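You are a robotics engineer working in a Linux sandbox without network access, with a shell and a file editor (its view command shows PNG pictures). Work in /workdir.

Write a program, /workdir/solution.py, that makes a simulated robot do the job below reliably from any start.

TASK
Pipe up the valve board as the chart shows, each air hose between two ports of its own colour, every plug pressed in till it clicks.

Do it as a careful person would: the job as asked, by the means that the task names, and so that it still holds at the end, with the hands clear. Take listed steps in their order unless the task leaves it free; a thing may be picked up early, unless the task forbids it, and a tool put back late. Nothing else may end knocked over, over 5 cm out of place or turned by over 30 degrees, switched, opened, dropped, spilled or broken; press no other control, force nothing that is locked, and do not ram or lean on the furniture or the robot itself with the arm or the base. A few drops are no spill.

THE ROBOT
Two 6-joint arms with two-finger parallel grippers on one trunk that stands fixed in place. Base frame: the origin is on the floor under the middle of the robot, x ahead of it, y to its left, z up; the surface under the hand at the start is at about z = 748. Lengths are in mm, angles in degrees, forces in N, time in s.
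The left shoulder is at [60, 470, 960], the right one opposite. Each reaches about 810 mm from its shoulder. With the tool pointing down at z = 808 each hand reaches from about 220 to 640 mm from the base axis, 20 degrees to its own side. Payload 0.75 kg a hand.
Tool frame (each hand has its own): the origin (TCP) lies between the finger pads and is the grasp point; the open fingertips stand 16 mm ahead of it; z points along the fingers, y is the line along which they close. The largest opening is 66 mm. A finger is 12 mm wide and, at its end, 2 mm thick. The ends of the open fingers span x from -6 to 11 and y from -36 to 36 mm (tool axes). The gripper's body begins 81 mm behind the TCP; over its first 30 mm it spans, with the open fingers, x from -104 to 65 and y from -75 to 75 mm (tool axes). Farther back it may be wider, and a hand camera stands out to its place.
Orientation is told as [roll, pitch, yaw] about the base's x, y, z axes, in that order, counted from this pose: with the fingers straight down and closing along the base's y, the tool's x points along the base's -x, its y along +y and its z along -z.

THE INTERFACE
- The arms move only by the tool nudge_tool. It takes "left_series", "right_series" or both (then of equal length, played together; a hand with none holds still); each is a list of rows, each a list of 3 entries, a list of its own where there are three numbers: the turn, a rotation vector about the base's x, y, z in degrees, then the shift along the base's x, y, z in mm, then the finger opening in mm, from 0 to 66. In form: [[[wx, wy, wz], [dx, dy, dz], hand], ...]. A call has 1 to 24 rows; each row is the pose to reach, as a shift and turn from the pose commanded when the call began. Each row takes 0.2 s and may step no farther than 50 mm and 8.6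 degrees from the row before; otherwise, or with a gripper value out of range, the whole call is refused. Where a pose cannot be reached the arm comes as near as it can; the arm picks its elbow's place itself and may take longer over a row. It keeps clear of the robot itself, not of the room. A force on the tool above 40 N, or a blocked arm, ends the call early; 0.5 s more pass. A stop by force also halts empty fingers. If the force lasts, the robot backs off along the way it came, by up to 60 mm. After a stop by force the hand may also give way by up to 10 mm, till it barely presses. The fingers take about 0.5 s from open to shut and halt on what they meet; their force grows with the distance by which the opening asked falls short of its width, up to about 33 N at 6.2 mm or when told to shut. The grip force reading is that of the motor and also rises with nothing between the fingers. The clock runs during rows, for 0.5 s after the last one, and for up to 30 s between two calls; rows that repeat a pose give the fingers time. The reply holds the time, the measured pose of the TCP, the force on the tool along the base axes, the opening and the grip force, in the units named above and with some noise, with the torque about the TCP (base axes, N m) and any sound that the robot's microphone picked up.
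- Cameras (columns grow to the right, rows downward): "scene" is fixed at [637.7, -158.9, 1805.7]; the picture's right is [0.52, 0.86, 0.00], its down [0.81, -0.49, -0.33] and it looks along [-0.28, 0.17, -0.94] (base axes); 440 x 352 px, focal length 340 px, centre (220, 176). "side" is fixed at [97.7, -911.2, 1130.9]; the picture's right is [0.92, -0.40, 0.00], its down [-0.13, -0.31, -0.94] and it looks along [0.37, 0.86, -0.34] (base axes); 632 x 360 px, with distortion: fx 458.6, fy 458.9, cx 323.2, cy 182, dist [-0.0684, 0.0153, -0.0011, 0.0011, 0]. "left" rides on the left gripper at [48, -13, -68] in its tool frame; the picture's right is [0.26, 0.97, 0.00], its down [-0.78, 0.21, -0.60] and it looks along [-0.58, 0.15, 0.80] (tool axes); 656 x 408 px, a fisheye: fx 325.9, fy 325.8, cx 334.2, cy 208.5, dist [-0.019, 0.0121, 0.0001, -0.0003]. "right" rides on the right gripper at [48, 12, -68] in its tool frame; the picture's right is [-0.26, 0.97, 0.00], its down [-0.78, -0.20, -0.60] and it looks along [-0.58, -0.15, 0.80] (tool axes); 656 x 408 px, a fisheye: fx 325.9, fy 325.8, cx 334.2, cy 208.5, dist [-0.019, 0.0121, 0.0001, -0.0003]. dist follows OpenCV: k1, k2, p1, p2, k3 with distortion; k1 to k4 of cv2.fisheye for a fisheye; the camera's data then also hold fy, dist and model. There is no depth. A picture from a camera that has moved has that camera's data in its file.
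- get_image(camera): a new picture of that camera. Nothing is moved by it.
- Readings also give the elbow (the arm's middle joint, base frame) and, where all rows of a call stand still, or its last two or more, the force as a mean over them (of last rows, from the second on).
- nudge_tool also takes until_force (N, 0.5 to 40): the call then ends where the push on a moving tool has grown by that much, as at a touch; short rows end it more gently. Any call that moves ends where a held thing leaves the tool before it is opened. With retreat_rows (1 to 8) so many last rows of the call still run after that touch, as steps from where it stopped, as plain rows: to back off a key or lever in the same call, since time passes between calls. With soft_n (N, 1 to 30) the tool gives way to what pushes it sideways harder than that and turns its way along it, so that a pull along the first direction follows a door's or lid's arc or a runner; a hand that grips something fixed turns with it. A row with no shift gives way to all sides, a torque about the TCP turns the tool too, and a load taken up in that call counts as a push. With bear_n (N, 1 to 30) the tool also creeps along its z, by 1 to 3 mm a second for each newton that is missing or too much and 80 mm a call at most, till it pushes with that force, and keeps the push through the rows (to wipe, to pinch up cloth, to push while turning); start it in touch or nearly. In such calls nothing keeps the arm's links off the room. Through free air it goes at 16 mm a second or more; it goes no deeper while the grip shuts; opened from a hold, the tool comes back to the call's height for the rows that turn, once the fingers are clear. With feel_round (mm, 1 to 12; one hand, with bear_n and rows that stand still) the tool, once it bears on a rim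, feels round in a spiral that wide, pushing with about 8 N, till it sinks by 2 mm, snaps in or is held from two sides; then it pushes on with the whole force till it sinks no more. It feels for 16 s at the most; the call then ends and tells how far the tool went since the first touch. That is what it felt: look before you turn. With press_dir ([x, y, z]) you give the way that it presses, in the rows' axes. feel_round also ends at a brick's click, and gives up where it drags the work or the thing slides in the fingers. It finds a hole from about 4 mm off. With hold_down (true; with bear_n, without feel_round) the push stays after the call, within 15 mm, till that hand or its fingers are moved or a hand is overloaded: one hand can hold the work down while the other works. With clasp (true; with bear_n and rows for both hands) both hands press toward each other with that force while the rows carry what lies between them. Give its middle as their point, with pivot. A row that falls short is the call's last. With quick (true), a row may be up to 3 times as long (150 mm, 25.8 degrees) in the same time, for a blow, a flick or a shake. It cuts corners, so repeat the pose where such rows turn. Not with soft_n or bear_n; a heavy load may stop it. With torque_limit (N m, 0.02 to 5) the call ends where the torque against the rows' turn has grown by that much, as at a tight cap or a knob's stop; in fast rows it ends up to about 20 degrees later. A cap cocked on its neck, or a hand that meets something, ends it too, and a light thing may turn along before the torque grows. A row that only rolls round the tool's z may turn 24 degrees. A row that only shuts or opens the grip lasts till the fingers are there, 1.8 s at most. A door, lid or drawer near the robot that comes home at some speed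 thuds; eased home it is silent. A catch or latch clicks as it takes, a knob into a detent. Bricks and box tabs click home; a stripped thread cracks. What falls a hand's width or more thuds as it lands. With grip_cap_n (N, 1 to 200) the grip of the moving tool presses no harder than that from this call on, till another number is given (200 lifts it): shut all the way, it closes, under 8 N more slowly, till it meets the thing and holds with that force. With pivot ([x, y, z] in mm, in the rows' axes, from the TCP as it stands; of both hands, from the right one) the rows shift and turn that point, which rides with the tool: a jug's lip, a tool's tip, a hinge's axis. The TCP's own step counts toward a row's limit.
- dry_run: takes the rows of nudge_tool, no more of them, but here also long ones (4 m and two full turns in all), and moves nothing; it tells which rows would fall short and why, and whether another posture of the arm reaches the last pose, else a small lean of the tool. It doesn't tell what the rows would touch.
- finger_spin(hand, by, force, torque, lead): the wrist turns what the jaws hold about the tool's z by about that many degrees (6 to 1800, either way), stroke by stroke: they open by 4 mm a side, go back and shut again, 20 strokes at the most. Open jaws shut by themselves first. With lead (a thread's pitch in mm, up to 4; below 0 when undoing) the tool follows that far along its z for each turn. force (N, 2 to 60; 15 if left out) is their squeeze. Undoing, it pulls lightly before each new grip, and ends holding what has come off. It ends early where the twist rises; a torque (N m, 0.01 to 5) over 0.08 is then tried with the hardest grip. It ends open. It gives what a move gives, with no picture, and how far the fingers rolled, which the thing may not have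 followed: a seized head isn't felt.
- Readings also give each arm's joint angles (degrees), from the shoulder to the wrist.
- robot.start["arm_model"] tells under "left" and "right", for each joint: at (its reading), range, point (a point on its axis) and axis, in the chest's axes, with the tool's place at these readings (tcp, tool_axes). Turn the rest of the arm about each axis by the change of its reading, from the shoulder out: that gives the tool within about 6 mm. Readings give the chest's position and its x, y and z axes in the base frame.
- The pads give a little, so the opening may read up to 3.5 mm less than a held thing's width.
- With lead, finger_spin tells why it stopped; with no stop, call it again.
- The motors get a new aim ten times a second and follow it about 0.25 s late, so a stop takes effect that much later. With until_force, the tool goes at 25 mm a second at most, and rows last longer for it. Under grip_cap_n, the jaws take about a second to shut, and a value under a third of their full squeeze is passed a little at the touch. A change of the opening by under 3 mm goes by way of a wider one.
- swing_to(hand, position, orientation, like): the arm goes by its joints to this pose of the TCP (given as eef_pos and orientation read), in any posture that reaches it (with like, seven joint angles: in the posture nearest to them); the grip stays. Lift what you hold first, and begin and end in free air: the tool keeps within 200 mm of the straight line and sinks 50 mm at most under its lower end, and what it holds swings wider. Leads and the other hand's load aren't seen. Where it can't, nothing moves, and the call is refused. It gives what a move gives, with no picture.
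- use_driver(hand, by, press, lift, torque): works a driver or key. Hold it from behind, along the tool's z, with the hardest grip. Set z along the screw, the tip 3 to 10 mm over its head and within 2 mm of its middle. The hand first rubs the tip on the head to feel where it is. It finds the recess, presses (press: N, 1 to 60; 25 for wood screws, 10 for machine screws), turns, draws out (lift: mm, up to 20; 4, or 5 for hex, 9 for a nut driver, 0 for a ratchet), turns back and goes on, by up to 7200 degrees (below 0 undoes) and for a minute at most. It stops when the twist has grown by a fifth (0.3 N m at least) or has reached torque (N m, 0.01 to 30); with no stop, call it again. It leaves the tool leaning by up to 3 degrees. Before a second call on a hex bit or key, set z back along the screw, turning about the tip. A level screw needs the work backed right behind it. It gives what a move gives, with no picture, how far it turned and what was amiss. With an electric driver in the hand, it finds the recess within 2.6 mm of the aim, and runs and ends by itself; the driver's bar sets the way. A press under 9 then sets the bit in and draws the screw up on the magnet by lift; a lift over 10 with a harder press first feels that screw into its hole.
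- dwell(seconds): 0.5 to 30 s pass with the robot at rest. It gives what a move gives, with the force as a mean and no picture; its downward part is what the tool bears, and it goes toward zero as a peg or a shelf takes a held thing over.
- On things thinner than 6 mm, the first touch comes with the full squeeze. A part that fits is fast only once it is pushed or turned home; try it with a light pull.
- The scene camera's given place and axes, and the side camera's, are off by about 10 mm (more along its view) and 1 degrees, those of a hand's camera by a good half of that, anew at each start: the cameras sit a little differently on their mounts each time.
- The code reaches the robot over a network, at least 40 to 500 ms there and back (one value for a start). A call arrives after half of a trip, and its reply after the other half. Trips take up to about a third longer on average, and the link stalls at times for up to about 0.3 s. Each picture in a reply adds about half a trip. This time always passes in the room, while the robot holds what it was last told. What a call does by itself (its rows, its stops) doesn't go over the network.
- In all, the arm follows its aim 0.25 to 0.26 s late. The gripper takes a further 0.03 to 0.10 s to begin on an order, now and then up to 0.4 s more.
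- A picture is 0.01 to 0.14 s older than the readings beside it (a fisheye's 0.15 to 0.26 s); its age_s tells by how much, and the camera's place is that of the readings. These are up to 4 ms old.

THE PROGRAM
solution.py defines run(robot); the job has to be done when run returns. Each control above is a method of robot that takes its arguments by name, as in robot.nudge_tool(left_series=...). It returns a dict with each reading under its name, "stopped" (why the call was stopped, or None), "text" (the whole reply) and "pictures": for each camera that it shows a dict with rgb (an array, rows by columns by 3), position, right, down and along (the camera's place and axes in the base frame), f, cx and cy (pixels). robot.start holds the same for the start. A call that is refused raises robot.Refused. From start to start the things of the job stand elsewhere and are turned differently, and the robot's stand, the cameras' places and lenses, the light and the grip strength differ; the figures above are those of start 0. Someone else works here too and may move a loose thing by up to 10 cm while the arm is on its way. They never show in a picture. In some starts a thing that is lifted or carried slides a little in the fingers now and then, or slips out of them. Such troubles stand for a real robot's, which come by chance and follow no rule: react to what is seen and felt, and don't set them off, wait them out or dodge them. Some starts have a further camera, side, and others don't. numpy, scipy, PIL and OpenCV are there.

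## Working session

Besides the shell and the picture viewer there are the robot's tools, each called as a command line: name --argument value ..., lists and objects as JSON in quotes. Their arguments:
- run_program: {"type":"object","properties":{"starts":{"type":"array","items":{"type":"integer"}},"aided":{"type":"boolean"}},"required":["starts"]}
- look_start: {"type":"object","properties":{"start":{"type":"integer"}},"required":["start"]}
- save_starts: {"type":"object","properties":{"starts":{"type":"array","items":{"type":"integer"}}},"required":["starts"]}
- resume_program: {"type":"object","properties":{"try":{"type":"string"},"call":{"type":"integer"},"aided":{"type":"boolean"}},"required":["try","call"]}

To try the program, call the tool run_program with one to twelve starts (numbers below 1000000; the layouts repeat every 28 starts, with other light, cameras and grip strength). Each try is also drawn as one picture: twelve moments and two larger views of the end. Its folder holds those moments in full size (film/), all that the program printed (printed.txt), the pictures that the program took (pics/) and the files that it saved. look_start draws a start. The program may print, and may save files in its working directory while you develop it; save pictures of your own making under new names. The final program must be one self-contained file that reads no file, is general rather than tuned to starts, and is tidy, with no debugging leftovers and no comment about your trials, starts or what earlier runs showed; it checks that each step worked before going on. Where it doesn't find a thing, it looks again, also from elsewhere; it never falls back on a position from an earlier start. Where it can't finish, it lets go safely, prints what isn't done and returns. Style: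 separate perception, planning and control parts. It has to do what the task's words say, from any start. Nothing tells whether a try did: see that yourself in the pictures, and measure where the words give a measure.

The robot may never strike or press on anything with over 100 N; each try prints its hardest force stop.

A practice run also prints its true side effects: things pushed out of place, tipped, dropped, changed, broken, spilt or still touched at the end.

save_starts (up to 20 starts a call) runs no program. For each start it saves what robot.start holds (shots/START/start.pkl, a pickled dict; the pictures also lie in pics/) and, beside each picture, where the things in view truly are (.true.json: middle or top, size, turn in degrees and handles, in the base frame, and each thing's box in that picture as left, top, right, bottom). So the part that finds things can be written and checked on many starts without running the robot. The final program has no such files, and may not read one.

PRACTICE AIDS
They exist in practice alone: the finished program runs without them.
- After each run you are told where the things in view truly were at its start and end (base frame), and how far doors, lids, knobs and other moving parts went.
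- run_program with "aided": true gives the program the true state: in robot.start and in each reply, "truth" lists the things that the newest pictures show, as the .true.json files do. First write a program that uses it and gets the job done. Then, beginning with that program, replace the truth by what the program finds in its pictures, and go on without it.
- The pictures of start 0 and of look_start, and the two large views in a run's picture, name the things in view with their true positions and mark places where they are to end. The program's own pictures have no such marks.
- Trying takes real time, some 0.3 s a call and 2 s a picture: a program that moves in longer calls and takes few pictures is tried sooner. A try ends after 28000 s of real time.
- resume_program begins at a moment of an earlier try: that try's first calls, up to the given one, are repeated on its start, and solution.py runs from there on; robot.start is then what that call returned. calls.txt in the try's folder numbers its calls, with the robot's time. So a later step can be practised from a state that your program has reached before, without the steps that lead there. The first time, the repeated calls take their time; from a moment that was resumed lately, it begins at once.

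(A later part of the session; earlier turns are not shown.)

```bash
cd /workdir && cat src/a_geometry.py src/c_plugs.py
```

```text
"""Pipe up the valve board: plug each air hose into the two ports that the chart gives for it.

Lengths are in mm, angles in degrees, forces in N.  The parts of this file:
  geometry    rotations, the cameras, the arms' kinematics
  perception  the board and the self-calibration on it, the chart, hoses and plugs
  planning    grasps, insertion poses and paths that keep clear of the room
  control     moving an arm, and the skills built on that
  the job     which hose goes where, and in which order
"""
import functools
import itertools

import cv2
import numpy as np
from scipy.interpolate import interp1d
from scipy.spatial.transform import Rotation

# ======================================================================================
# Geometry
# ======================================================================================

UP = np.array([0.0, 0.0, 1.0])
SIDES = ("left", "right")


def unit(v):
    v = np.asarray(v, float)
    return v / (np.linalg.norm(v, axis=-1, keepdims=True) + 1e-12)


def rot(vector):
    """The rotation matrix of a rotation vector."""
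    return cv2.Rodrigues(np.radians(np.asarray(vector, float)))[0]


def rotvec(matrix):
    return Rotation.from_matrix(matrix).as_rotvec(degrees=True)


def rot_between(a, b):
    """The smallest rotation that takes direction a to direction b."""
    axis = np.cross(a, b)
    return rot(unit(axis) * np.degrees(np.arctan2(np.linalg.norm(axis), np.dot(a, b))))


def angle_between(a, b):
    return np.degrees(np.arccos(np.clip(np.sum(unit(a) * unit(b), axis=-1), -1, 1)))


def wrap(angle):
    return (angle + 180.0) % 360.0 - 180.0


def heading(azimuth):
    return np.array([np.cos(np.radians(azimuth)), np.sin(np.radians(azimuth)), 0.0])


def azimuth_of(v):
    return np.degrees(np.arctan2(v[1], v[0]))


def tool_axes(azimuth, elevation, camera_up):
    """Axes of a tool that points toward the azimuth, so many degrees below the horizontal."""
    s, c = np.sin(np.radians(elevation)), np.cos(np.radians(elevation))
    z = heading(azimuth) * c - UP * s
    x = (heading(azimuth) * s + UP * c) * (1 if camera_up else -1)
    return np.column_stack([x, np.cross(z, x), z])


def read_pose(reply, side):
    turn = Rotation.from_euler("xyz", reply[side + "_orientation"], degrees=True).as_matrix()
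    return np.array(reply[side + "_eef_pos"], float), turn @ np.diag([-1.0, 1.0, -1.0])


def least_squares(residuals, x, priors, rounds=3, scale=1.0):
    """Robust Gauss-Newton; the last so many residuals are priors and keep their full weight."""
    x = np.array(x, float)
    for _ in range(rounds):
        r = residuals(x)
        jacobian = np.array([(residuals(x + 1e-3 * e) - r) / 1e-3 for e in np.eye(len(x))]).T
        weight = 1 / (1 + (r / scale) ** 2)
        weight[len(r) - priors:] = 1
        x -= np.linalg.solve(jacobian.T @ (jacobian * weight[:, None]), jacobian.T @ (weight * r))
    return x


class Camera:
    """A hand camera's fisheye picture, with the place from which it was taken."""

    def __init__(self, picture):
        self.rgb = picture["rgb"]
        self.p = np.array(picture["position"], float)
        u, _, vt = np.linalg.svd(np.array([picture["right"], picture["down"], picture["along"]], float).T)
        self.R = u @ vt
        self.f = np.array([picture["f"], picture["fy"]], float)
        self.centre = np.array([picture["cx"], picture["cy"]], float)
        self.dist = np.array(picture["dist"][:4], float)
        self.cache = {}

    def placed(self, p, R):
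        other = Camera.__new__(Camera)
        other.__dict__.update(self.__dict__, p=p, R=R)
        return other

    def _stretch(self, angle):
        k, a = self.dist, angle * angle
        return 1 + a * (k[0] + a * (k[1] + a * (k[2] + a * k[3])))

    def project(self, points):
        v = (np.asarray(points, float) - self.p) @ self.R
        r = np.hypot(v[..., 0], v[..., 1]) + 1e-9
        angle = np.arctan2(r, v[..., 2])
        return v[..., :2] * (angle * self._stretch(angle) / r)[..., None] * self.f + self.centre

    def ray(self, pixels):
        m = (np.asarray(pixels, float) - self.centre) / self.f
        r = np.linalg.norm(m, axis=-1) + 1e-12
        angle = r
        for _ in range(5):
            angle = r / self._stretch(angle)
        return np.concatenate([m * (np.sin(angle) / r)[..., None], np.cos(angle)[..., None]], -1) @ self.R.T

    def at_height(self, pixels, z):
        ray = self.ray(pixels)
        return self.p + ray * ((z - self.p[2]) / ray[..., 2])[..., None]

    def shows(self, pixels, margin=4):
        rows, columns = self.rgb.shape[:2]
        u, v = pixels[..., 0], pixels[..., 1]
        in_lens = np.linalg.norm((pixels - self.centre) / self.f, axis=-1) < 1.02
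        return (u > margin) & (u < columns - margin) & (v > margin) & (v < rows - margin) & in_lens

    def sample(self, image, points):
        """The image's values where the points (rows by columns by 3) appear."""
        pixels = self.project(points).astype(np.float32)
        return cv2.remap(image, pixels[..., 0], pixels[..., 1], cv2.INTER_LINEAR)


class Kinematics:
    """A six-joint arm with a spherical wrist, from the model that the robot gives."""

    def __init__(self, start, side):
        model = start["arm_model"][side]
        self.side = side
        self.live = [i for i, (low, high) in enumerate(model["range"]) if high > low]
        self.limits = np.array(model["range"], float)[self.live]
        chest = np.array(start["chest position"], float)
        u, _, vt = np.linalg.svd(np.array(model["tool_axes"], float).T)
        self.tcp, self.axes = np.array(model["tcp"]) + chest, u @ vt
        self.pivots = np.array(model["point"], float)[self.live] + chest
        self.hinges = unit(np.array(model["axis"], float)[self.live])
        self.tcp, self.axes, self.pivots, self.hinges = self.chain(-np.array(model["at"])[self.live])

    def chain(self, q):
        """The tool's place and axes, and each joint's point and axis."""
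        R, t, pivots, hinges = np.eye(3), np.zeros(3), [], []
        for pivot, hinge, angle in zip(self.pivots, self.hinges, q):
            pivots.append(R @ pivot + t)
            hinges.append(R @ hinge)
            turn = rot(hinge * angle)
            t, R = t + R @ (pivot - turn @ pivot), R @ turn
        return R @ self.tcp + t, R @ self.axes, np.array(pivots), np.array(hinges)

    def pose(self, q):
        return self.chain(q)[:2]

    def jacobian(self, q):
        p, _, pivots, hinges = self.chain(q)
        return np.vstack([np.radians(np.cross(hinges, p - pivots)).T, hinges.T])

    def refine(self, q, p, R, rounds=3, trust=0.02):
        """The joint angles near q that give this pose; trust weighs q against the pose."""
        weight = np.array([1, 1, 1, 3, 3, 3.0])
        first = q = np.array(q, float)
        for _ in range(rounds):
            p1, R1 = self.pose(q)
            error = np.r_[p - p1, rotvec(R @ R1.T)] * weight
            J = self.jacobian(q) * weight[:, None]
            q = q + np.linalg.solve(J.T @ J + trust ** 2 * np.eye(6), J.T @ error + trust ** 2 * (first - q))
        return q

    def measured(self, reply):
        """Joint angles that agree best with both the joint and the pose readings."""
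        q = np.array(reply[self.side + "_joint angles"], float)[self.live]
        return self.refine(q, *read_pose(reply, self.side), rounds=1, trust=2.0)

    def solutions(self, p, R, margin=4.0):
        """All elbow-up joint angles that give this pose and keep a margin to the joints' limits."""
        base, shoulder, elbow, _, wrist, _ = self.pivots
        turn = R @ self.axes.T
        target = p + turn @ (wrist - self.tcp)
        ahead = np.cross(self.hinges[1], UP)
        q1 = wrap(azimuth_of(target - base) - azimuth_of(ahead)) * np.sign(self.hinges[0][2])
        upper, fore = [complex(v @ ahead, v[2]) for v in (elbow - shoulder, wrist - elbow)]
        reach = complex(np.hypot(*(target - base)[:2]), target[2] - shoulder[2])
        cosine = (abs(reach) ** 2 - abs(upper) ** 2 - abs(fore) ** 2) / (2 * abs(upper) * abs(fore))
        if abs(cosine) > 1:
            return []
        q3 = np.angle(fore / upper) + np.arccos(cosine)
        q2 = np.angle((upper + fore * np.exp(-1j * q3)) / reach)
        arm = np.r_[q1, np.degrees([q2, q3])]
        for hinge, angle in zip(self.hinges, arm):
            turn = rot(hinge * angle).T @ turn
        roll, pitch = self.hinges[3], self.hinges[4]
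        frame = np.column_stack([roll, pitch, np.cross(roll, pitch)])
        m = frame.T @ turn @ frame
        a, b, c = np.degrees([np.arctan2(m[1, 0], -m[2, 0]), np.arccos(np.clip(m[0, 0], -1, 1)),
                              np.arctan2(m[0, 1], m[0, 2])])
        sense = np.sign(roll @ self.hinges[5])
        found = [np.r_[arm, wrap(a + half), pitched, wrap(sense * (c + half))] for half, pitched in ((0, b), (180, -b))]
        return [q for q in found if self.allows(q, margin)]

    def allows(self, q, margin=0.0):
        return bool(np.all(q > self.limits[:, 0] + margin) and np.all(q < self.limits[:, 1] - margin))


# ======================================================================================
# Perception: plugs and hoses
# ======================================================================================

# Places along a plug's axis, from the middle of its coloured barrel toward its tip.
TIP_END, COLLAR_END, BARREL_END, FERRULE_END = 28.0, 16.0, 10.0, -15.5
BARREL_RADIUS, TIP_RADIUS, HOSE_RADIUS = 7.0, 3.0, 3.0
HOSE_LENGTH = 390.0
BLENDS = {"red": (1, -0.5, -0.5), "yellow": (0.5, 0.5, -1), "blue": (-0.5, -0.5, 1), "grey": (0.5, 0.1, 0.4)}

# Spots on and beside a plug: group, place along the axis, place across it, the plug's radius there.
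PLUG_SPOTS = np.array(
    [(0, s, t, 7) for s in (-7, -2.5, 2.5, 7) for t in (-5, -2, 2, 5)]
    + [(1, s, t, 0) for s in (-7, 0, 7) for t in (-9.5, 9.5)]
    + [(2, 13, t, 7) for t in (-4, 0, 4)] + [(2, s, 0, 3) for s in (20, 25)]
    + [(3, -13, t, 4) for t in (-1.5, 1.5)]
    + [(4, s, 0, 3) for s in (-19, -23, -27)]
    + [(5, s, t, 0) for s in (-19, -25) for t in (-6, 6)], float)


class Plug:
    """A plug's estimated pose: its barrel's middle, the direction of its tip, and their covariance."""

    def __init__(self, colour, centre, axis, cov=None, score=0.0):
        self.colour, self.centre, self.axis, self.score = colour, np.array(centre, float), unit(axis), score
        self.cov = np.zeros((6, 6)) if cov is None else cov

    @property
    def tip(self):
        return self.centre + TIP_END * self.axis

    def blurred(self, mm, degrees):
        spread = np.r_[np.broadcast_to(mm, 3), np.radians(np.broadcast_to(degrees, 3))]
        return Plug(self.colour, self.centre, self.axis, self.cov + np.diag(spread ** 2), self.score)

    def moved(self, p, R):
        """This plug, given in a frame that has this place and these axes, in the outer frame."""
        both = np.kron(np.eye(2), R)
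        return Plug(self.colour, p + R @ self.centre, R @ self.axis, both @ self.cov @ both.T, self.score)

    def within(self, p, R):
        return self.moved(-R.T @ p, R.T)


def unhidden(camera, points):
    """Which points the picture shows, past the hand's own wedge-shaped fingers."""
    p, R = camera.tool
    eye, rays = (camera.p - p) @ R, (points - camera.p) @ R
    shown = camera.shows(camera.project(points), 2)
    for sign in (1, -1):
        faces = np.array([(0, 0, 1), (0, 0, -1), (-1, 0, 0.1), (1, 0, 0.235), (0, -sign, 0), (0, sign, 0.33)])
        limits = np.array([16, 60, 3.6, 11.8, -camera.width / 2 - 1, camera.width / 2 + 8.3])
        slopes = rays @ faces.T + 1e-9
        crossings = (limits - faces @ eye) / slopes
        shown &= np.where(slopes < 0, crossings, 0).max(axis=-1) > np.where(slopes > 0, crossings, 1).min(axis=-1)
    return shown


def colourness(camera, colour):
    """1 where a pixel clearly has the hose's colour, 0 where it clearly hasn't."""
    if (colour, "sure") not in camera.cache:
        camera.cache[colour, "sure"] = np.clip((colour_maps(camera, colour)[1] - 0.13) / 0.22, 0, 1)
    return camera.cache[colour, "sure"]


def view_frame(camera, centre, axis):
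    """The directions square to a plug's axis that lie across the view, and toward the camera."""
    across = unit(np.cross(axis, centre - camera.p))
    return across, np.cross(axis, across)


def plug_scores(camera, colour, centres, axes):
    """How well the picture's colours agree with plugs in these poses, at most 1."""
    group, s, t, radius = PLUG_SPOTS.T
    across, toward = view_frame(camera, centres, axes)
    local = np.array([s, t, np.sqrt(np.maximum(radius ** 2 - t ** 2, 0))]).T
    points = centres[:, None] + local @ np.stack([axes, across, toward], axis=1)
    values, seen = camera.sample(colourness(camera, colour), points), unhidden(camera, points)
    members = (group[:, None] == np.arange(6)) / np.bincount(group.astype(int))
    weight, unseen = seen @ members, np.array([0, 0.15, 0.15, 0.15, 0.6, 0.15])
    barrel, beside, steel, ferrule, hose, by_hose = (((values * seen) @ members + 0.05 * unseen) / (weight + 0.05)).T
    shape = (1 - beside) * (1 - steel) * (1 - 0.4 * ferrule) * (0.5 + 0.5 * hose * (1 - by_hose))
    return barrel ** 2 * shape * np.minimum(weight[:, 0] / 0.6, 1)


def plug_edges(camera, centre, axis):
    """Points on a plug's visible edges, the directions out across them, and which are edges of its colour."""
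    across, toward = view_frame(camera, centre, axis)
    height, ahead = (camera.p - centre) @ toward, (camera.p - centre) @ axis
    rows = []

    def sides(radius, places, coloured):
        lean = radius / max(height, 2 * radius)
        rows.extend((s, k * radius * np.sqrt(1 - lean ** 2), radius * lean, 0, k, coloured) for s in places for k in (-1, 1))

    def ring(s, radius, near, out, places, coloured):
        rows.extend((s, t, (1 if near else -1) * np.sqrt(radius ** 2 - t ** 2), out, 0, coloured) for t in places)

    sides(BARREL_RADIUS - 0.18, np.linspace(-8, 8.5, 10), 1)
    ring(BARREL_END, BARREL_RADIUS, True, 1, np.linspace(-5.5, 5.5, 9), 1)
    ring(0.3 - BARREL_END, BARREL_RADIUS - 0.4, ahead > -BARREL_END, -1, (-5.4, -4.6, 4.6, 5.4), 1)
    if ahead < 0.5 * height:
        ring(FERRULE_END, HOSE_RADIUS + 0.3, True, 1, (-1.5, 0, 1.5), 1)
    sides(BARREL_RADIUS - 0.2, (12, 14), 0)
    ring(COLLAR_END - 0.3, BARREL_RADIUS - 0.2, ahead < COLLAR_END, 1, (-5.4, -4.4, 4.4, 5.4), 0)
    if ahead > -0.8 * height:
        sides(TIP_RADIUS - 0.1, (20, 22.5, 25), 0)
        ring(TIP_END - 0.9, TIP_RADIUS - 0.8, ahead < TIP_END, 1, (-1.2, 0, 1.2), 0)
    rows, frame = np.array(rows, float), np.array([axis, across, toward])
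    return centre + rows[:, :3] @ frame, rows[:, 3:5] @ frame[:2], rows[:, 5] > 0


def contrast_edges(rgb, pixels, normals, reach):
    """How far along each normal the picture changes most steeply, and by how much."""
    found = [falling_edges(image, pixels, normals, reach) for image in (rgb, -rgb)]
    first = found[0][1] * np.exp(-0.5 * (found[0][0] / reach) ** 2) > found[1][1] * np.exp(-0.5 * (found[1][0] / reach) ** 2)
    return np.where(first, found[0], found[1])


def fit_plug(camera, prior, first=None, reaches=(3.0, 2.0, 1.2, 0.8, 0.7)):
    """Updates a plug's pose on its edges in a picture; first is where to begin, if not at the prior."""
    first = first or prior
    x0, x = np.r_[prior.centre, prior.axis], np.r_[first.centre, first.axis]
    knowledge = np.linalg.inv(prior.cov)
    share, tint, grey = colour_maps(camera, prior.colour)[1], blend(camera, prior.colour), blend(camera, "grey")
    for reach in reaches:
        points, out, coloured = plug_edges(camera, x[:3], x[3:])
        pixels = camera.project(points)
        scale = camera.f[0] / np.linalg.norm(x[:3] - camera.p)
        normals = unit(camera.project(points + out) - pixels)
        span = float(np.clip(np.round(reach * scale), 2, 12))
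        off, fall = np.where(coloured, falling_edges(tint if reach < 1 else 200 * share, pixels, normals, span),
                             contrast_edges(grey, pixels, normals, span))
        seen = unhidden(camera, points)
        usual = np.where(coloured, max(np.percentile(fall[coloured], 50), 4), 16)
        strength = np.clip(fall / usual, 0, 1) ** 2 * seen * np.where(coloured, 1, 0.5 * (reach < 1.5))
        arms, normals3 = points - x[:3], np.stack([np.sum((camera.project(points + 0.1 * e) - pixels) * normals, axis=1) * 10
                                                   for e in np.eye(3)], axis=1)
        # A change of the axis turns the plug about its barrel's middle.
        jacobian = np.c_[normals3, np.cross(np.cross(arms, normals3), x[3:])]
        step, sigma = np.zeros(6), 0.45 + 0.05 * scale
        for gate in (span, 2 * sigma, 1.5 * sigma):
            weight = strength / sigma ** 2 / (1 + ((off - jacobian @ step) / gate) ** 2) ** 2
            information = knowledge + jacobian.T @ (jacobian * weight[:, None])
            step = np.linalg.solve(information, jacobian.T @ (weight * off) + knowledge @ (x0 - x))
        x = np.r_[x[:3] + step[:3], unit(x[3:] + step[3:])]
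    agrees = np.minimum(strength * 4, 1) * (np.abs(off - jacobian @ step) < 2 * sigma)
    rim = agrees[coloured].sum() / max(seen[coloured].sum(), 16)
    steel = (agrees[~coloured].sum() + 1) / (seen[~coloured].sum() + 2)
    score = plug_scores(camera, prior.colour, x[None, :3], x[None, 3:])[0] * rim * (0.6 + 0.4 * steel)
    return Plug(prior.colour, x[:3], x[3:], np.linalg.inv(information), score)


def track_plug(camera, prior):
    """Updates a plug's pose on a picture in which it may lie some millimetres from where it is expected."""
    across, _ = view_frame(camera, prior.centre, prior.axis)
    ray = unit(prior.centre - camera.p)
    steps = np.array(list(itertools.product(np.arange(-8, 8.1, 2), np.arange(-8, 8.1, 2), (-10, 0, 10))))
    centres = prior.centre + steps[:, :2] @ [across, np.cross(ray, across)]
    axes = unit(prior.axis + np.outer(np.radians(steps[:, 2]), across))
    best = np.argmax(plug_scores(camera, prior.colour, centres, axes) - 0.003 * np.abs(steps).sum(axis=1))
    return fit_plug(camera, prior, Plug(prior.colour, centres[best], axes[best]))


def blend(camera, name):
    """A linear blend of a picture's channels, in which blur doesn't shift an edge."""
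    if (name, "blend") not in camera.cache:
        camera.cache[name, "blend"] = cv2.GaussianBlur(camera.rgb.astype(np.float32) @ np.float32(BLENDS[name]), (0, 0), 0.6)
    return camera.cache[name, "blend"]


def find_plugs(camera, colour, allowed):
    """The plugs of this colour in a picture, the clearest first; allowed tells which places are of interest."""
    mask = cv2.morphologyEx((colourness(camera, colour) > 0.5).astype(np.uint8), cv2.MORPH_CLOSE, np.ones((3, 3)))
    thickness = cv2.GaussianBlur(cv2.distanceTransform(mask, cv2.DIST_L2, 5), (0, 0), 1.0)
    rows, columns = np.nonzero((thickness == cv2.dilate(thickness, np.ones((7, 7)))) & (thickness > 2.8))
    turn, tilt, shift, size = np.array(list(itertools.product(
        np.radians(np.arange(0, 360, 15)), np.radians([-40, 0, 40]), (-3, 0, 3), (0.72, 0.86, 1)))).T
    guesses = []
    for row, column in zip(rows, columns):
        ray, distance = camera.ray([column, row]), BARREL_RADIUS * camera.f[0] / (thickness[row, column] + 0.3)
        if not allowed(camera.p + np.outer((0.72, 0.86, 1, 1.1), ray) * distance).any():
            continue
        u = unit(np.cross(ray, camera.R[:, 1]))
        axes = (np.outer(np.cos(turn), u) + np.outer(np.sin(turn), np.cross(ray, u))) * np.cos(tilt)[:, None] + np.outer(np.sin(tilt), ray)
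        centres = camera.p + np.outer(size * distance, ray) + shift[:, None] * axes
        scores = plug_scores(camera, colour, centres, axes)
        best = np.argmax(scores)
        guesses.append(Plug(colour, centres[best], axes[best], score=scores[best]))
    plugs = []
    for guess in sorted(guesses, key=lambda plug: -plug.score)[:12]:
        if guess.score > 0.3:
            plug = fit_plug(camera, guess.blurred(0.2 * np.linalg.norm(guess.centre - camera.p), 25))
            if plug.score > 0.3 and allowed(plug.centre[None])[0]:
                plugs.append(plug)
    plugs.sort(key=lambda plug: -plug.score)
    return [plug for i, plug in enumerate(plugs) if all(
        np.linalg.norm(np.cross(other.centre - camera.p, unit(plug.centre - camera.p))) > 9 for other in plugs[:i])]


def side_by_side(plugs, reach=12.0):
    """The plugs, without the poorer sightings of one and the same."""
    plugs = sorted(plugs, key=lambda plug: -plug.score)
    return [plug for i, plug in enumerate(plugs) if all(np.linalg.norm(other.centre - plug.centre) > reach for other in plugs[:i])]


def lying_plugs(cameras, table_z, allowed):
    """The plugs that lie on the table or on other hoses, from some views."""
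    found = []
    for camera, colour in itertools.product(cameras, COLOURS):
        def low(points):
            rays = unit(points - camera.p)
            return (np.abs(points[:, 2] - table_z - 10) < 45) & allowed(camera.p + rays * (table_z + 8 - camera.p[2]) / rays[:, 2:])

        for plug in find_plugs(camera, colour, low):
            level = Plug(colour, camera.at_height(camera.project(plug.centre), table_z + 8), plug.axis * [1, 1, 0])
            found.append(fit_plug(camera, level.blurred((6, 6, 3), (15, 15, 6))))
    return side_by_side([plug for plug in found if plug.score > 0.25])


def table_maps(cameras, grid):
    """For each hose colour, where it lies on the table; each spot is taken from the nearest view that shows it."""
    nearness = np.array([unhidden(camera, grid) / np.linalg.norm(grid - camera.p, axis=-1) for camera in cameras])
    best = np.argmax(nearness, axis=0)
    return {colour: (np.choose(best, [camera.sample(colourness(camera, colour), grid) for camera in cameras]) > 0.45)
            & (nearness.max(axis=0) > 0) for colour in COLOURS}


def judge_plugs(plugs, maps, corner):
    """Notes for each lying plug the room beside it, and whether its hose runs uncovered to another plug."""
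    def at(image, plug, along, across):
        s, t = np.meshgrid(along, across, indexing="ij")
        cells = plug.centre[:2] - corner + s[..., None] * plug.axis[:2] + t[..., None] * unit(np.cross(UP, plug.axis))[:2]
        cells = np.clip(np.round(cells).astype(int), 0, np.array(image.shape) - 1)
        return image[cells[..., 0], cells[..., 1]]

    labels = {colour: cv2.connectedComponents(cv2.morphologyEx(seen.astype(np.uint8), cv2.MORPH_CLOSE, np.ones((3, 3))))[1]
              for colour, seen in maps.items()}
    pieces = [(plug.colour, np.bincount(at(labels[plug.colour], plug, np.arange(-24, -17), np.arange(-3, 4)).ravel(),
                                        minlength=2)[1:].argmax()) for plug in plugs]
    taken = np.any(list(maps.values()), axis=0)
    for plug, piece in zip(plugs, pieces):
        offsets = np.arange(9.5, 24)
        blocked = sum(at(taken, plug, np.arange(-12, 11), sign * offsets).sum(axis=0) > 2 for sign in (1, -1))
        plug.room = offsets[np.argmax(blocked > 0)] - BARREL_RADIUS if blocked.any() else 17.0
        plug.uncovered = pieces.count(piece) > 1
```

```bash
cd /workdir && grep -n -A1 -E '^(def|class|    def|[A-Z_]+ =)' src/b_board.py | grep -v '^--' | cut -c1-190; sed -n 1,32p src/b_board.py | cut -c1-200; cat tmp/ed.py tmp/L tmp/lg.py
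```

```text
8:PORTS = {
9-    "P": (0, 132, "red"), "1A": (0, 88, "blue"), "1B": (0, 44, "yellow"), "2A": (0, 0, "blue"),
15:PORT_PLACE = {name: np.array([x, y, 0.0]) for name, (x, y, _) in PORTS.items()}
16:PORT_COLOUR = {name: colour for name, (_, _, colour) in PORTS.items()}
17:COLOURS = ("red", "blue", "yellow")
18:CAP_PROFILE = ((0, 6.6), (-1.1, 7.45), (-2.8, 7.6), (-4.4, 6.4))  # height and radius of a port's cap
19:BORE_RADIUS = 4.0
20:PORT_HEIGHT = 55.0  # over the table
21:ROUGH_TABLE_Z = 740.0
22-
24:def tints(rgb):
25-    """How much of each hose colour every pixel holds."""
32:def colour_maps(camera, colour):
33-    """A picture's tint in this colour: as it is, and as a share of the brightness."""
41:def ground_grid(low, high, z, scale):
42-    """Points of a level plane, so many to the mm; rows run along x and columns along y."""
47:def circle(centre, axis, radius, count=32):
48-    u = unit(np.cross(axis, [0.6, 0.8, 0] if abs(axis[2]) > 0.7 else UP))
53:def cap_points(port):
54-    return np.vstack([circle(port + height * UP, UP, radius) for height, radius in CAP_PROFILE])
57:def outline(camera, points, count):
58-    """Evenly spaced points on the outline of a convex body, with their outward normals in the picture."""
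64:    def at(s):
65-        return np.stack([np.interp(s % along[-1], along, points[hull, k]) for k in range(3)], axis=1)
74:def falling_edges(image, pixels, normals, reach):
75-    """How far along each normal the image falls most steeply, and by how much."""
87:def find_board(camera):
88-    """The board's origin and turn, from the coloured rings in a view from above; None if it isn't seen."""
128:def cap_candidates(camera, port, colour, reach):
129-    """The pixels near a port's expected place where a cap of its colour may be, with their scores."""
136:    def fill(outline_pixels, value):
137-        cv2.fillConvexPoly(mask, cv2.convexHull(((outline_pixels - centre + half) * 16).astype(np.int32)), value, shift=4)
152:def measure_cap(camera, port, colour, pixel):
153-    """The pixel of a port's mouth, from its cap's edges near the given pixel; None if they are poor."""
170:class Calibration:
171-    """A Kalman filter for the board's place, each arm's joint offsets and each hand camera's seat."""
178:    def __init__(self, start, kinematics):
179-        self.kinematics = kinematics
188:    def set_board(self, board):
189-        self.x[:4] = board
194:    def table_z(self):
195-        return self.x[2] - PORT_HEIGHT
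197:    def from_board(self, points, x=None):
198-        x = self.x if x is None else x
201:    def to_board(self, points):
202-        return (np.asarray(points, float) - self.x[:3]) @ rot(UP * self.x[3])
204:    def port(self, name):
205-        return self.from_board(PORT_PLACE[name])
207:    def _foot(self, side, x):
208-        error, shoulder = x[self.slots[side][12:]], self.kinematics[side].pivots[1]
212:    def tool(self, side, q, x=None):
213-        """The tool's true place and axes at these joint readings."""
219:    def readings_for(self, side, p, R, near=None):
220-        """The joint readings at which the tool truly has this pose: all there are, or the one near some."""
228:    def seat(self, side, x=None):
229-        """A hand camera's true place and axes in its tool's frame."""
234:    def view(self, side, picture, q):
235-        """A hand camera's picture, placed where it truly was taken; q is about the arm's reading then."""
241:    def place(self, camera, x=None, jitter=np.zeros(6)):
242-        p, R = self.tool(camera.side, camera.q, x)
249:    def _predict(self, camera, names, x):
250-        """The ports' pixels, and how they vary with the filter's state and with the picture's jitter."""
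262:    def _match(self, camera, names):
263-        """The ports whose caps are seen in places that one correction explains, with their pixels."""
293:    def _correct(self, camera, seen):
294-        """The state and covariance that follow from these ports' pixels, and the picture's own jitter."""
309:    def learn(self, camera, names):
310-        """Updates the filter on these open ports; returns the picture placed anew, with the ports that it showed."""


# ======================================================================================
# Perception: the board, and the arms' calibration on it
# ======================================================================================

# The ports' mouths in the board's own axes, from the middle port of the valve block.
PORTS = {
    "P": (0, 132, "red"), "1A": (0, 88, "blue"), "1B": (0, 44, "yellow"), "2A": (0, 0, "blue"),
    "2B": (0, -44, "yellow"), "3A": (0, -88, "blue"), "3B": (0, -132, "yellow"),
    "DOOR A": (-115, 143, "blue"), "DOOR B": (-115, 67, "yellow"),
    "CLAMP A": (-115, -37, "blue"), "CLAMP B": (-115, -113, "yellow"),
    "REGULATOR": (-198, 105.2, "red"), "SHUTTLE A": (-198, 3, "blue"), "SHUTTLE B": (-198, -73, "yellow"),
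}
PORT_PLACE = {name: np.array([x, y, 0.0]) for name, (x, y, _) in PORTS.items()}
PORT_COLOUR = {name: colour for name, (_, _, colour) in PORTS.items()}
COLOURS = ("red", "blue", "yellow")
CAP_PROFILE = ((0, 6.6), (-1.1, 7.45), (-2.8, 7.6), (-4.4, 6.4))  # height and radius of a port's cap
BORE_RADIUS = 4.0
PORT_HEIGHT = 55.0  # over the table
ROUGH_TABLE_Z = 740.0


def tints(rgb):
    """How much of each hose colour every pixel holds."""
    r, g, b = np.moveaxis(rgb.astype(np.float32), -1, 0)
    return {"red": r - np.maximum(g, b),
            "yellow": np.minimum(r, 1.15 * g) - b - 2 * np.maximum(0, 0.75 * r - g),
            "blue": b - np.maximum(r, 0.5 * (r + g)) - 2 * np.maximum(0, g - b)}


def colour_maps(camera, colour):
def sub(path,*pairs):
    s=open('/workdir/src/'+path).read()
    for a,b in zip(pairs[::2],pairs[1::2]):
        assert s.count(a)==1,(path,s.count(a),a[:60]); s=s.replace(a,b)
    open('/workdir/src/'+path,'w').write(s)
def put(path,name,new):
    """replace top-level def/class 'name' (or method 'Class.name') by new text"""
    import re
    s=open('/workdir/src/'+path).read()
    if '.' in name:
        c,m=name.split('.'); i0=s.index('class '+c); r=re.compile(r'^    def '+m+r'\(.*?(?=^    def |^    @|^\n\n\S|\Z)',re.S|re.M).search(s,i0)
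        tail='\n' if s[r.end():].startswith('    ') else ''
        s=s[:r.start()]+new.strip('\n')+'\n'+tail+s[r.end():] if new else s[:r.start()]+s[r.end():]
    else:
        r=re.compile(r'^(def|class) '+name+r'\b.*?(?=^\n\n\S|\Z)',re.S|re.M).search(s)
        s=s[:r.start()]+new.strip('\n')+'\n'+s[r.end():] if new else s[:r.start()]+s[r.end()+2:]
    open('/workdir/src/'+path,'w').write(s)
#!/bin/bash
# L run from to [exclude]
awk -v a=${2:-0} -v b=${3:-99999} '{ if (match($0,/^\[[0-9]+ /)) n=substr($0,2,RLENGTH-2)+0; if (n>=a && n<=b) print }' /workdir/runs/$1/log.txt | grep -v " ports [0-9]\|^  File\|^    \|Traceback\|^$\|${4:-zzzz}" | sed 's/  */ /g; s/np.float64//g; s/\[ /[/g; s/ \]/]/g' | cut -c1-${W:-170}
exec(open('/workdir/tmp/dv.py').read())
def load(run):
    f=open(f'/workdir/runs/{run}/log.pkl','rb'); start=pickle.load(f); log=[None]
    while True:
        try: log.append(pickle.load(f))
        except EOFError: break
    return start,log
def cal(run,start,n=10**6):
    ns=sorted(int(os.path.basename(f)[:-4]) for f in glob.glob(f'/workdir/runs/{run}/state/*.pkl')); k=max([m for m in ns if m<=n] or ns[:1])
    st=pickle.load(open(f'/workdir/runs/{run}/state/{k}.pkl','rb'))
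    C=Calibration(start,{k:Kinematics(start,k) for k in SIDES}); C.x=st['x']; C.cov=st['cov']; return C
def getview(C,log,n):
    _,kw,r=log[n]; c=kw['camera']; last=next(x[2] for x in log[n:0:-1] if x[0]!='get_image')
    p=dict(r['pictures'][c]); p['rgb']=cv2.imdecode(p['rgb'],1)
    if c not in SIDES: return p['rgb']
    v=C.view(c,p,C.kinematics[c].measured(last)); v.width=last[c+'_width']; v.truth=r.get('truth'); return v
def poses(run,a,b,side):
    start,log=load(run); C=cal(run,start,a)
    for n in range(a,b+1):
        name,kw,r=log[n]
        if name=='get_image': continue
        q=C.kinematics[side].measured(r); p,R=C.tool(side,q)
        print(n,name,[(k[0],len(v)) for k,v in kw.items() if 'series' in k],p,'az %.0f el %.0f'%(azimuth_of(R[:,2]),-np.degrees(np.arcsin(R[2,2]))),q.round(1),r[side+'_contact_force'],r[side+'_width'])
```

View /workdir/start0/pics/000_scene.png

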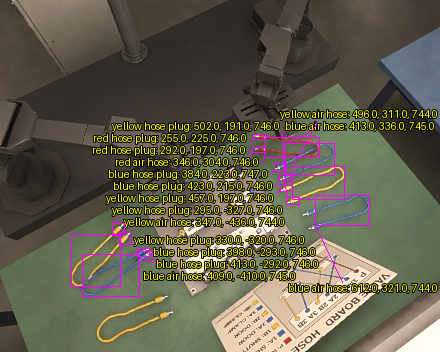

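```bash
cd /workdir && ls runs | tail -14; for r in 010_start7 010_start4 010_start12; do echo == $r; W=150 tmp/L $r 0 9999 | grep -E 'seat |push|try|hover|hold' | grep -A12 'seat ' | grep -v '^--' | cut -c1-150 | head -60; done | head -120
```

```text
007_start5
008_start2
009_start0
009_start2
009_start3
009_start4
009_start5
009_start7
010_start0
010_start12
010_start14
010_start2
010_start4
010_start7
== 010_start7
[73 148s] seat left 1B [(0.0625, -80), (0.6373568803186885, -70), (1.7265557346621954, -90)]
[78 154s] hold [0.15 0.29 12.99] [55.79 0.46] tip [23.3 0.41 28.74] score 0.37 w 12.6
[78 154s] hover 1B -80 ports ['1B', '2A', '2B', '3B', 'CLAMP A', 'CLAMP B', 'SHUTTLE B'] local [-0.07 -0.14 -0.11] q [33.87 51.22 66.83 70.83 39.41 -9
[81 158s] try 0 0 tip [0.06 -0.15 -0.81]
[82 159s] push 4 tip [-0.41 0.28 -3.42] F [8.2, -6.2, 5.7] w 12.6 
[83 160s] push 7 tip [-0.81 1.58 -6.42] F [-2.6, 0.7, 10.4] w 12.6 
[84 162s] push 11 tip [0.07 0.08 -9.05] F [9.8, -7.9, 11.2] w 12.6 
[85 163s] push 14 tip [-0.2 0.53 -12.08] F [-0.5, -2.2, 16.4] w 12.6 heard: snap
[86 164s] push -6 tip [0.26 0.68 -8.67] F [-10.4, 5.8, -9.7] w 12.6 
[87 165s] push 0 tip [0.45 0.39 -8.64] F [15.1, -9.7, -3.0] w 12.6 
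[91 172s] seat right SHUTTLE B [(0.27657365741045414, 10), (0.750499022732423, 0), (1.429522772657558, -10)]
[97 183s] hold [1.75 -0.47 11.49] [54.28 -1.53] tip [24.48 -0.91 27.84] score 0.37 w 11.3
[97 183s] hover SHUTTLE B 10 ports ['P', '1A', '2A', '2B', 'DOOR B', 'CLAMP A', 'CLAMP B', 'SHUTTLE A', 'SHUTTLE B'] local [0.05 0.19 -0.12] q [70.26 
[100 187s] try 0 0 tip [0.25 0.21 -0.59]
[101 188s] push 4 tip [-1.03 -0.65 -2.33] F [1.8, 1.8, 6.2] w 11.3 
[102 189s] push 7 tip [-0.8 -0.51 -5.3] F [2.5, 6.4, 7.2] w 11.3 
[103 190s] push 11 tip [0.16 -0.04 -7.58] F [5.4, 8.4, 12.9] w 11.3 
[104 191s] push 14 tip [-0.01 -0.23 -11.21] F [8.1, 10.6, 11.6] w 11.3 heard: snap
[105 192s] push -6 tip [-0.46 0.26 -10.73] F [0.1, -4.2, -10.9] w 11.3 
[106 193s] push 0 tip [-0.25 -0.06 -10.25] F [3.6, 1.2, -1.1] w 11.3 
[126 235s] hold [-0.01 -1.36 9.76] [54.9 -1.19] tip [22.9 -1.7 25.85] score 0.49 w 12.2
[142 264s] hold [2.1 0.34 9.39] [56.06 -0.11] tip [25.33 0.31 25.02] score 0.36 w 11.9
[145 267s] seat right 3A [(0.0, 90), (0.0625, 80), (0.0625, 100)]
[150 273s] hold [0.57 -0.6 8.69] [55.39 -0.61] tip [23.62 -0.77 24.6] score 0.33 w 12.1
[150 273s] hover 3A 90 ports ['P', '2B', '3A', '3B', 'DOOR B', 'CLAMP A', 'REGULATOR', 'SHUTTLE A'] local [0.95 0.63 0.05] q [18.18 44.98 79.82 68.65 
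[153 277s] try 0 0 tip [-1.3 -0.37 -0.32]
[154 278s] push 4 tip [-0.08 -1.4 -3.09] F [0.0, -0.2, 6.5] w 12.1 
[155 279s] push 7 tip [-0. -1.15 -6.24] F [8.7, 1.7, 10.7] w 12.1 
[156 280s] push 11 tip [-0.2 -0.18 -7.77] F [13.8, 6.5, 13.3] w 12.1 
[157 281s] push 14 tip [-0.22 -1.56 -12.06] F [7.6, 5.4, 14.8] w 11.7 heard: snap
[158 282s] push -6 tip [-0.23 -1.39 -10.75] F [-1.0, -0.1, -12.2] w 11.3 
[159 283s] push 0 tip [-0.14 -1.52 -10.54] F [-8.2, -3.5, -0.9] w 11.2 
[163 290s] seat left CLAMP A [(6.904942934047504, -30), (7.500928012587646, -80), (7.552588908282146, -20)]
[168 299s] hold [2.37 0.17 8.85] [56.61 -0.59] tip [25.75 0.01 24.26] score 0.57 w 11.8
[168 299s] hover CLAMP A -30 ports ['P', '1A', '2A', '3B', 'CLAMP A', 'CLAMP B'] local [-0.09 0.21 0.03] q [65.56 46.93 75.62 -75.78 28.71 95.32]
[171 302s] try 0 0 tip [1.36 -0.17 0.39]
[172 304s] push 4 tip [1.3 -0.13 0.12] F [2.3, -7.7, 7.5] w 11.8 
[173 305s] push 7 tip [1.1 -0.06 -0.03] F [3.7, -8.8, 9.2] w 11.8 
[177 309s] try 2 0 tip [0.27 -0.21 0.5]
[178 310s] push 4 tip [0.31 -0.54 0.16] F [0.0, 0.1, 8.9] w 11.6 
[179 311s] push 7 tip [0.26 -0.6 0.16] F [-0.2, -1.1, 12.8] w 11.6 
[183 315s] try -2 0 tip [1.24 0.51 0.12]
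[184 316s] push 4 tip [-0.84 0.26 -2.37] F [2.4, -6.0, 6.1] w 11.7 
[185 317s] push 7 tip [-1.65 0.65 -5.52] F [4.1, -1.2, 8.3] w 11.5 
[186 318s] push 11 tip [-0.29 -0.21 -6.65] F [9.1, -16.0, 9.5] w 11.5 
== 010_start4
[69 148s] seat left 1B [(0.0625, -80), (0.713082852070454, -70), (2.094345362561109, -90)]
[74 156s] hold [0.66 -0.17 11.18] [55.32 1.23] tip [23.69 0.17 27.11] score 0.47 w 12.6
[74 156s] hover 1B -80 ports ['1B', '2A', '2B', 'CLAMP A', 'CLAMP B'] local [-0.36 -0.17 -0.06] q [34.94 51.73 66.28 67.58 38.71 -86.78]
[77 160s] try 0 0 tip [0.19 0.18 -0.68]
[78 161s] push 4 tip [-0.1 1.14 -3.51] F [-3.6, -0.1, 6.5] w 12.7 
[79 162s] push 7 tip [-0.25 1.78 -6.4] F [-2.3, 0.1, 11.1] w 12.6 
[80 164s] push 11 tip [0.09 0.05 -7.52] F [3.5, -4.6, 12.9] w 12.6 
[81 165s] push 14 tip [-0.2 0.58 -11.39] F [11.1, -8.8, 14.2] w 12.6 heard: snap
[82 166s] push -6 tip [0.1 0.02 -9.94] F [10.5, -6.1, -14.0] w 12.6 
[83 167s] push 0 tip [0.18 0.07 -9.82] F [5.1, -4.8, -3.6] w 12.6 
[87 175s] seat right SHUTTLE B [(0.25588297794814535, 10), (0.5713073628679002, 0), (1.0174775155776623, -10)]
[93 186s] hold [-2.47 0.49 15.64] [55.47 -1.76] tip [20.59 0. 31.51] score 0.32 w 11.0
[93 186s] hover SHUTTLE B 10 ports ['P', '1A', '2A', '3A', '3B', 'DOOR B', 'CLAMP A', 'CLAMP B', 'SHUTTLE A', 'SHUTTLE B'] local [-0.28 -0.48 -0.44] q
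[96 191s] try 0 0 tip [0.09 0.18 -0.47]
[97 192s] push 4 tip [-1.21 -0.53 -2.18] F [1.0, 0.1, 5.4] w 11.0 
[98 193s] push 7 tip [-2.49 -1.07 -5.8] F [1.4, 0.8, 8.7] w 11.1 
[99 194s] push 11 tip [-0.63 0.09 -7.31] F [3.8, 5.7, 14.1] w 11.0 
[100 195s] push 14 tip [-1.19 -0.15 -7.85] F [2.9, 4.0, 16.8] w 11.0 
[101 196s] push 17 tip [-1.43 -0.12 -8.22] F [1.6, 5.0, 21.0] w 11.0 
[102 198s] push 20 tip [-2.34 -0.93 -9.62] F [0.7, -2.1, 21.3] w 11.1 
[103 199s] push 23 tip [-2.47 -0.57 -10.5] F [0.0, 2.2, 23.7] w 11.1 
[104 200s] push -6 tip [1.28 0.62 -6.43] F [-0.1, -1.8, -10.3] w 11.0 
[105 201s] push 0 tip [1.33 0.71 -6.27] F [2.5, 7.3, -5.9] w 11.0 
== 010_start12
[70 140s] seat right 2B [(0.0625, 80), (0.25, 70), (1.8114791345295913, 90)]
[75 146s] hold [0.37 -0.19 10.89] [55.22 2.72] tip [23.36 0.57 26.85] score 0.34 w 11.4
[75 146s] hover 2B 80 ports ['P', '1A', '1B', '2A', '2B', '3A', 'DOOR A', 'DOOR B', 'REGULATOR'] local [-0.37 0.37 0.13] q [23.96 41.88 86.08 78.38 42
[78 149s] try 0 0 tip [0.69 1.41 -0.09]
[79 150s] push 4 tip [0.78 1.37 -0.28] F [9.0, 4.1, 7.8] w 11.4 
[80 151s] push 7 tip [0.52 1.09 -0.54] F [-0.6, 0.4, 12.3] w 11.4 
[84 156s] try 2 0 tip [-0.09 1.32 -0.19]
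[85 156s] push 4 tip [0. 1.28 -0.49] F [6.8, 1.9, 8.9] w 11.2 
[86 158s] push 7 tip [-0.12 1.1 -0.61] F [-5.2, -0.8, 12.9] w 11.2 
[90 162s] try -2 0 tip [-0.53 0.52 -1.18]
[91 163s] push 4 tip [-0.76 0.18 -3.35] F [4.5, 2.1, 7.6] w 11.1 
[92 164s] push 7 tip [-0.74 0.09 -6.49] F [7.9, 4.2, 7.6] w 11.1 
[93 165s] push 11 tip [0.03 -0.41 -8.02] F [4.4, 5.0, 13.3] w 11.0 
[101 176s] seat left DOOR B [(0.792291426287253, -10), (1.0857471576704139, -20), (1.429878231174818, -80)]
[107 185s] hold [0.32 -0.79 9.21] [55.73 0.61] tip [23.46 -0.62 24.97] score 0.28 w 12.7
[107 185s] hover DOOR B -10 ports ['P', '1A', '2A', '3A', '3B', 'DOOR A', 'DOOR B', 'CLAMP A'] local [-0.04 -0.13 0.13] q [66.07 38.27 93.27 -77.6 42.
[110 188s] try 0 0 tip [0.64 -0.6 1.21]
[111 189s] push 4 tip [0.87 -0.89 1.09] F [3.7, -8.2, 8.1] w 12.7 
[112 190s] push 7 tip [0.71 -0.66 0.98] F [2.8, 1.1, 11.1] w 12.7 
[116 195s] try 2 0 tip [0.77 -1.27 1.3]
[117 196s] push 4 tip [0.71 -1.14 1.26] F [1.3, 2.1, 8.7] w 12.7 
[118 197s] push 7 tip [0.64 -0.96 1.01] F [4.5, -9.5, 11.8] w 12.7 
[122 200s] try -2 0 tip [-0.26 -1.51 0.]
[123 202s] push 4 tip [-0.07 -0.78 -1.95] F [3.9, -7.1, 6.5] w 12.7 
[124 202s] push 7 tip [-0.67 -0.49 -4.89] F [4.6, -7.8, 8.2] w 12.7 
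[125 203s] push 11 tip [-0.18 -0.01 -7.05] F [2.8, -3.1, 13.1] w 12.7 
[167 279s] seat right 2A [(5.115014660543082, 90), (18.741143968278436, 20), (19.024534866755225, 10)]
[172 285s] hold [1.21 1.69 11.1] [54.42 2.58] tip [23.97 2.42 27.39] score 0.08 w 12.7
[172 285s] hover 2A 90 ports ['P', '1A', '1B', 'REGULATOR'] local [-0.42 0.54 -0.4] q [26.88 49.1 69.81 69.2 50.74 -105.3]
[175 290s] try 0 0 tip [5.3 2.07 6.74]
[176 291s] push 4 tip [2. -2.26 0.64] F [10.1, 4.7, 6.1] w 12.7 
[177 292s] push 7 tip [2.06 -2.1 0.39] F [6.3, 1.9, 12.2] w 12.7 
[181 298s] try 2 0 tip [3.96 0.02 5.06]
[182 299s] push 4 tip [2.3 -2.33 1.48] F [3.7, 3.2, 6.8] w 12.7 
[183 300s] push 7 tip [0.46 -3.02 -1.71] F [5.0, 0.8, 11.1] w 12.7 
[187 304s] try -2 0 tip [3.06 1.67 4.85]
[188 305s] push 4 tip [1.26 -1.44 0.59] F [2.1, 1.5, 7.0] w 12.7 
[189 306s] push 7 tip [1.38 -1.43 0.43] F [-7.4, -3.1, 12.4] w 12.7 
[193 311s] try 0 2 tip [3.25 0.47 4.78]
```

```bash
cd /workdir && for r in 010_start2 010_start14 010_start0; do echo == $r; W=170 tmp/L $r 0 9999 | grep -E 'hanging|grasp|closed|sight|Trouble' | tail -9; done; cat tmp/dv.py | head -40; cat tmp/mont.py
```

```text
== 010_start2
[43 103s] sight [277.52 322.9 746.09] [-0.2 -0.98 0.07] moved [0.15 0.5 -0.] score 0.76 truth ([3.3, 0.9, -0.7], 90)
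[47 109s] closed 12.7 33.2
[54 125s] hanging [324.91 29.79 1038.5] [0. 0.04 -1.] score 0.77 rel [-36.44 -91.28 -178.36] truth ([3.1, 2.9, 0.5], 14)
[58 129s] sight [324.41 30.25 1038.28] [0.1 0.07 -0.99] moved [-0.41 0.79 -0.26] score 0.70 truth ([3.7, 2.1, 0.7], 14)
[59 129s] sight [324.45 29.95 1038.14] [0.12 0.04 -0.99] moved [0.04 -0.3 -0.13] score 0.69 truth ([3.5, 2.7, 0.8], 14)
[59 129s] grasp 91.49434640315565 1.634486717234065
[61 132s] sight [324.94 28.92 1038.99] [0.02 0.11 -0.99] moved [0.49 -1.03 0.85] score 0.64 truth ([3.9, 3.1, -0.1], 14)
[63 136s] closed 0.0 25.6
<run_path>.Trouble: the right hand missed the red hose
== 010_start14
[44 111s] sight [277.22 232.24 746.72] [-0.07 -1. 0.02] moved [0.03 0.29 -0.01] score 0.68 truth ([0.4, -0.3, -0.9], 90)
[48 118s] closed 12.6 33.4
[55 136s] hanging [327.76 29.58 1031.98] [-0.05 0.09 -0.99] score 0.69 rel [-32.12 -91.57 -183.19] truth ([-1.3, -2.4, -0.0], 14)
[59 141s] sight [326.5 28. 1032.24] [0.06 0.13 -0.99] moved [-1.08 -0.71 0.25] score 0.68 truth ([-1.0, -1.1, -0.3], 14)
[60 141s] sight [326.72 27.59 1032.37] [0.05 0.15 -0.99] moved [0.22 -0.4 0.13] score 0.76 truth ([-1.2, -0.9, -0.5], 14)
[60 141s] grasp 84.57852324610344 1.5386782310104916
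[62 145s] sight [327.17 26.42 1032.45] [0. 0.17 -0.99] moved [0.45 -1.18 0.08] score 0.77 truth ([-1.2, 0.0, -0.6], 14)
[64 149s] closed 0.0 25.4
<run_path>.Trouble: the right hand missed the red hose
== 010_start0
[44 104s] sight [462.91 204.36 746.85] [-0.15 -0.99 0.01] moved [-0.19 0.88 -0.45] score 0.77 truth ([-4.5, 1.5, -0.9], 90)
[47 110s] closed 12.3 33.4
<run_path>.Trouble: no yellow plug hangs there
# dev helpers
import pickle,numpy as np,cv2,sys,glob,json,os
sys.path.insert(0,'/workdir/tmp'); from mont import mont
np.set_printoptions(precision=2,suppress=True,linewidth=200)
for f in('a_geometry.py','b_board.py','c_plugs.py','d_plan.py'):
    if os.path.exists('/workdir/src/'+f): exec(compile(open('/workdir/src/'+f).read(),f,'exec'))
def load7(s):
    start,log,marks=pickle.load(open(f'/workdir/runs/007_start{s}/log.pkl','rb'))
    K={k:Kinematics(start,k) for k in SIDES}; C=Calibration(start,K); M={t:d for k,t,d in marks}; C.x=M['cal']['x']; C.cov=M['cal']['cov']
    V={}; last=start
    for i,(n,kw,r) in enumerate(log):
        if n!='get_image': last=r
        elif kw['camera'] in SIDES:
            c=kw['camera']; v=C.view(c,r['pictures'][c],K[c].measured(last)); v.width=last[c+'_width']; v.truth=r['truth']; V[i+1]=v
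    return C,V,M,{t:k for k,t,d in marks}
def rectify(v,c,a,s=(-25,30),t=12,k=12):
    n=unit(np.cross(a,c-v.p)); S,T=np.meshgrid(np.arange(s[1],s[0],-1/k),np.arange(-t,t,1/k),indexing='ij')
    px=v.project(c+S[...,None]*a+T[...,None]*n).astype(np.float32)
    return cv2.remap(v.rgb,px[...,0],px[...,1],cv2.INTER_CUBIC)[...,::-1].copy()
def draw(v,plugs,mask=True):
    im=v.rgb[...,::-1].copy()
    if mask:
        m=unhidden(v,v.p+400*v.ray(np.stack(np.meshgrid(np.arange(656),np.arange(408)),-1))); e=cv2.Canny((m*255).astype(np.uint8),50,100)>0; im[e]=(255,0,255)
    for p in plugs:
        pts,_,col=plug_edges(v,p.centre,p.axis)
        for x,k in zip(v.project(pts),col): cv2.circle(im,tuple(np.round(x*8).astype(int)),6,(255,255,255) if k else (0,0,0),-1,cv2.LINE_AA,3)
        x=v.project(p.tip+5*p.axis); cv2.putText(im,'%.2f'%p.score,(int(x[0]),int(x[1])),0,0.4,(0,255,255),1)
    return im
def unpack(d):
    v=Camera.__new__(Camera); v.__dict__.update(d['d']); v.rgb=cv2.imdecode(d['png'],1); v.cache={}; return v
import sys, cv2, numpy as np
def mont(ims, cols, scale=1.0):
    ims=[cv2.resize(i,None,fx=scale,fy=scale,interpolation=cv2.INTER_CUBIC if scale>1 else cv2.INTER_AREA) for i in ims]
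    h=max(i.shape[0] for i in ims); w=max(i.shape[1] for i in ims)
    rows=(len(ims)+cols-1)//cols
    out=np.zeros((rows*h,cols*w,3),np.uint8)
    for k,i in enumerate(ims):
        if i.ndim==2: i=cv2.cvtColor(i,cv2.COLOR_GRAY2BGR)
        r,c=divmod(k,cols); out[r*h:r*h+i.shape[0],c*w:c*w+i.shape[1]]=i
    return out
if __name__=='__main__':
    out,cols,scale=sys.argv[1],int(sys.argv[2]),float(sys.argv[3])
    cv2.imwrite(out,mont([cv2.imread(f) for f in sys.argv[4:]],cols,scale))
```

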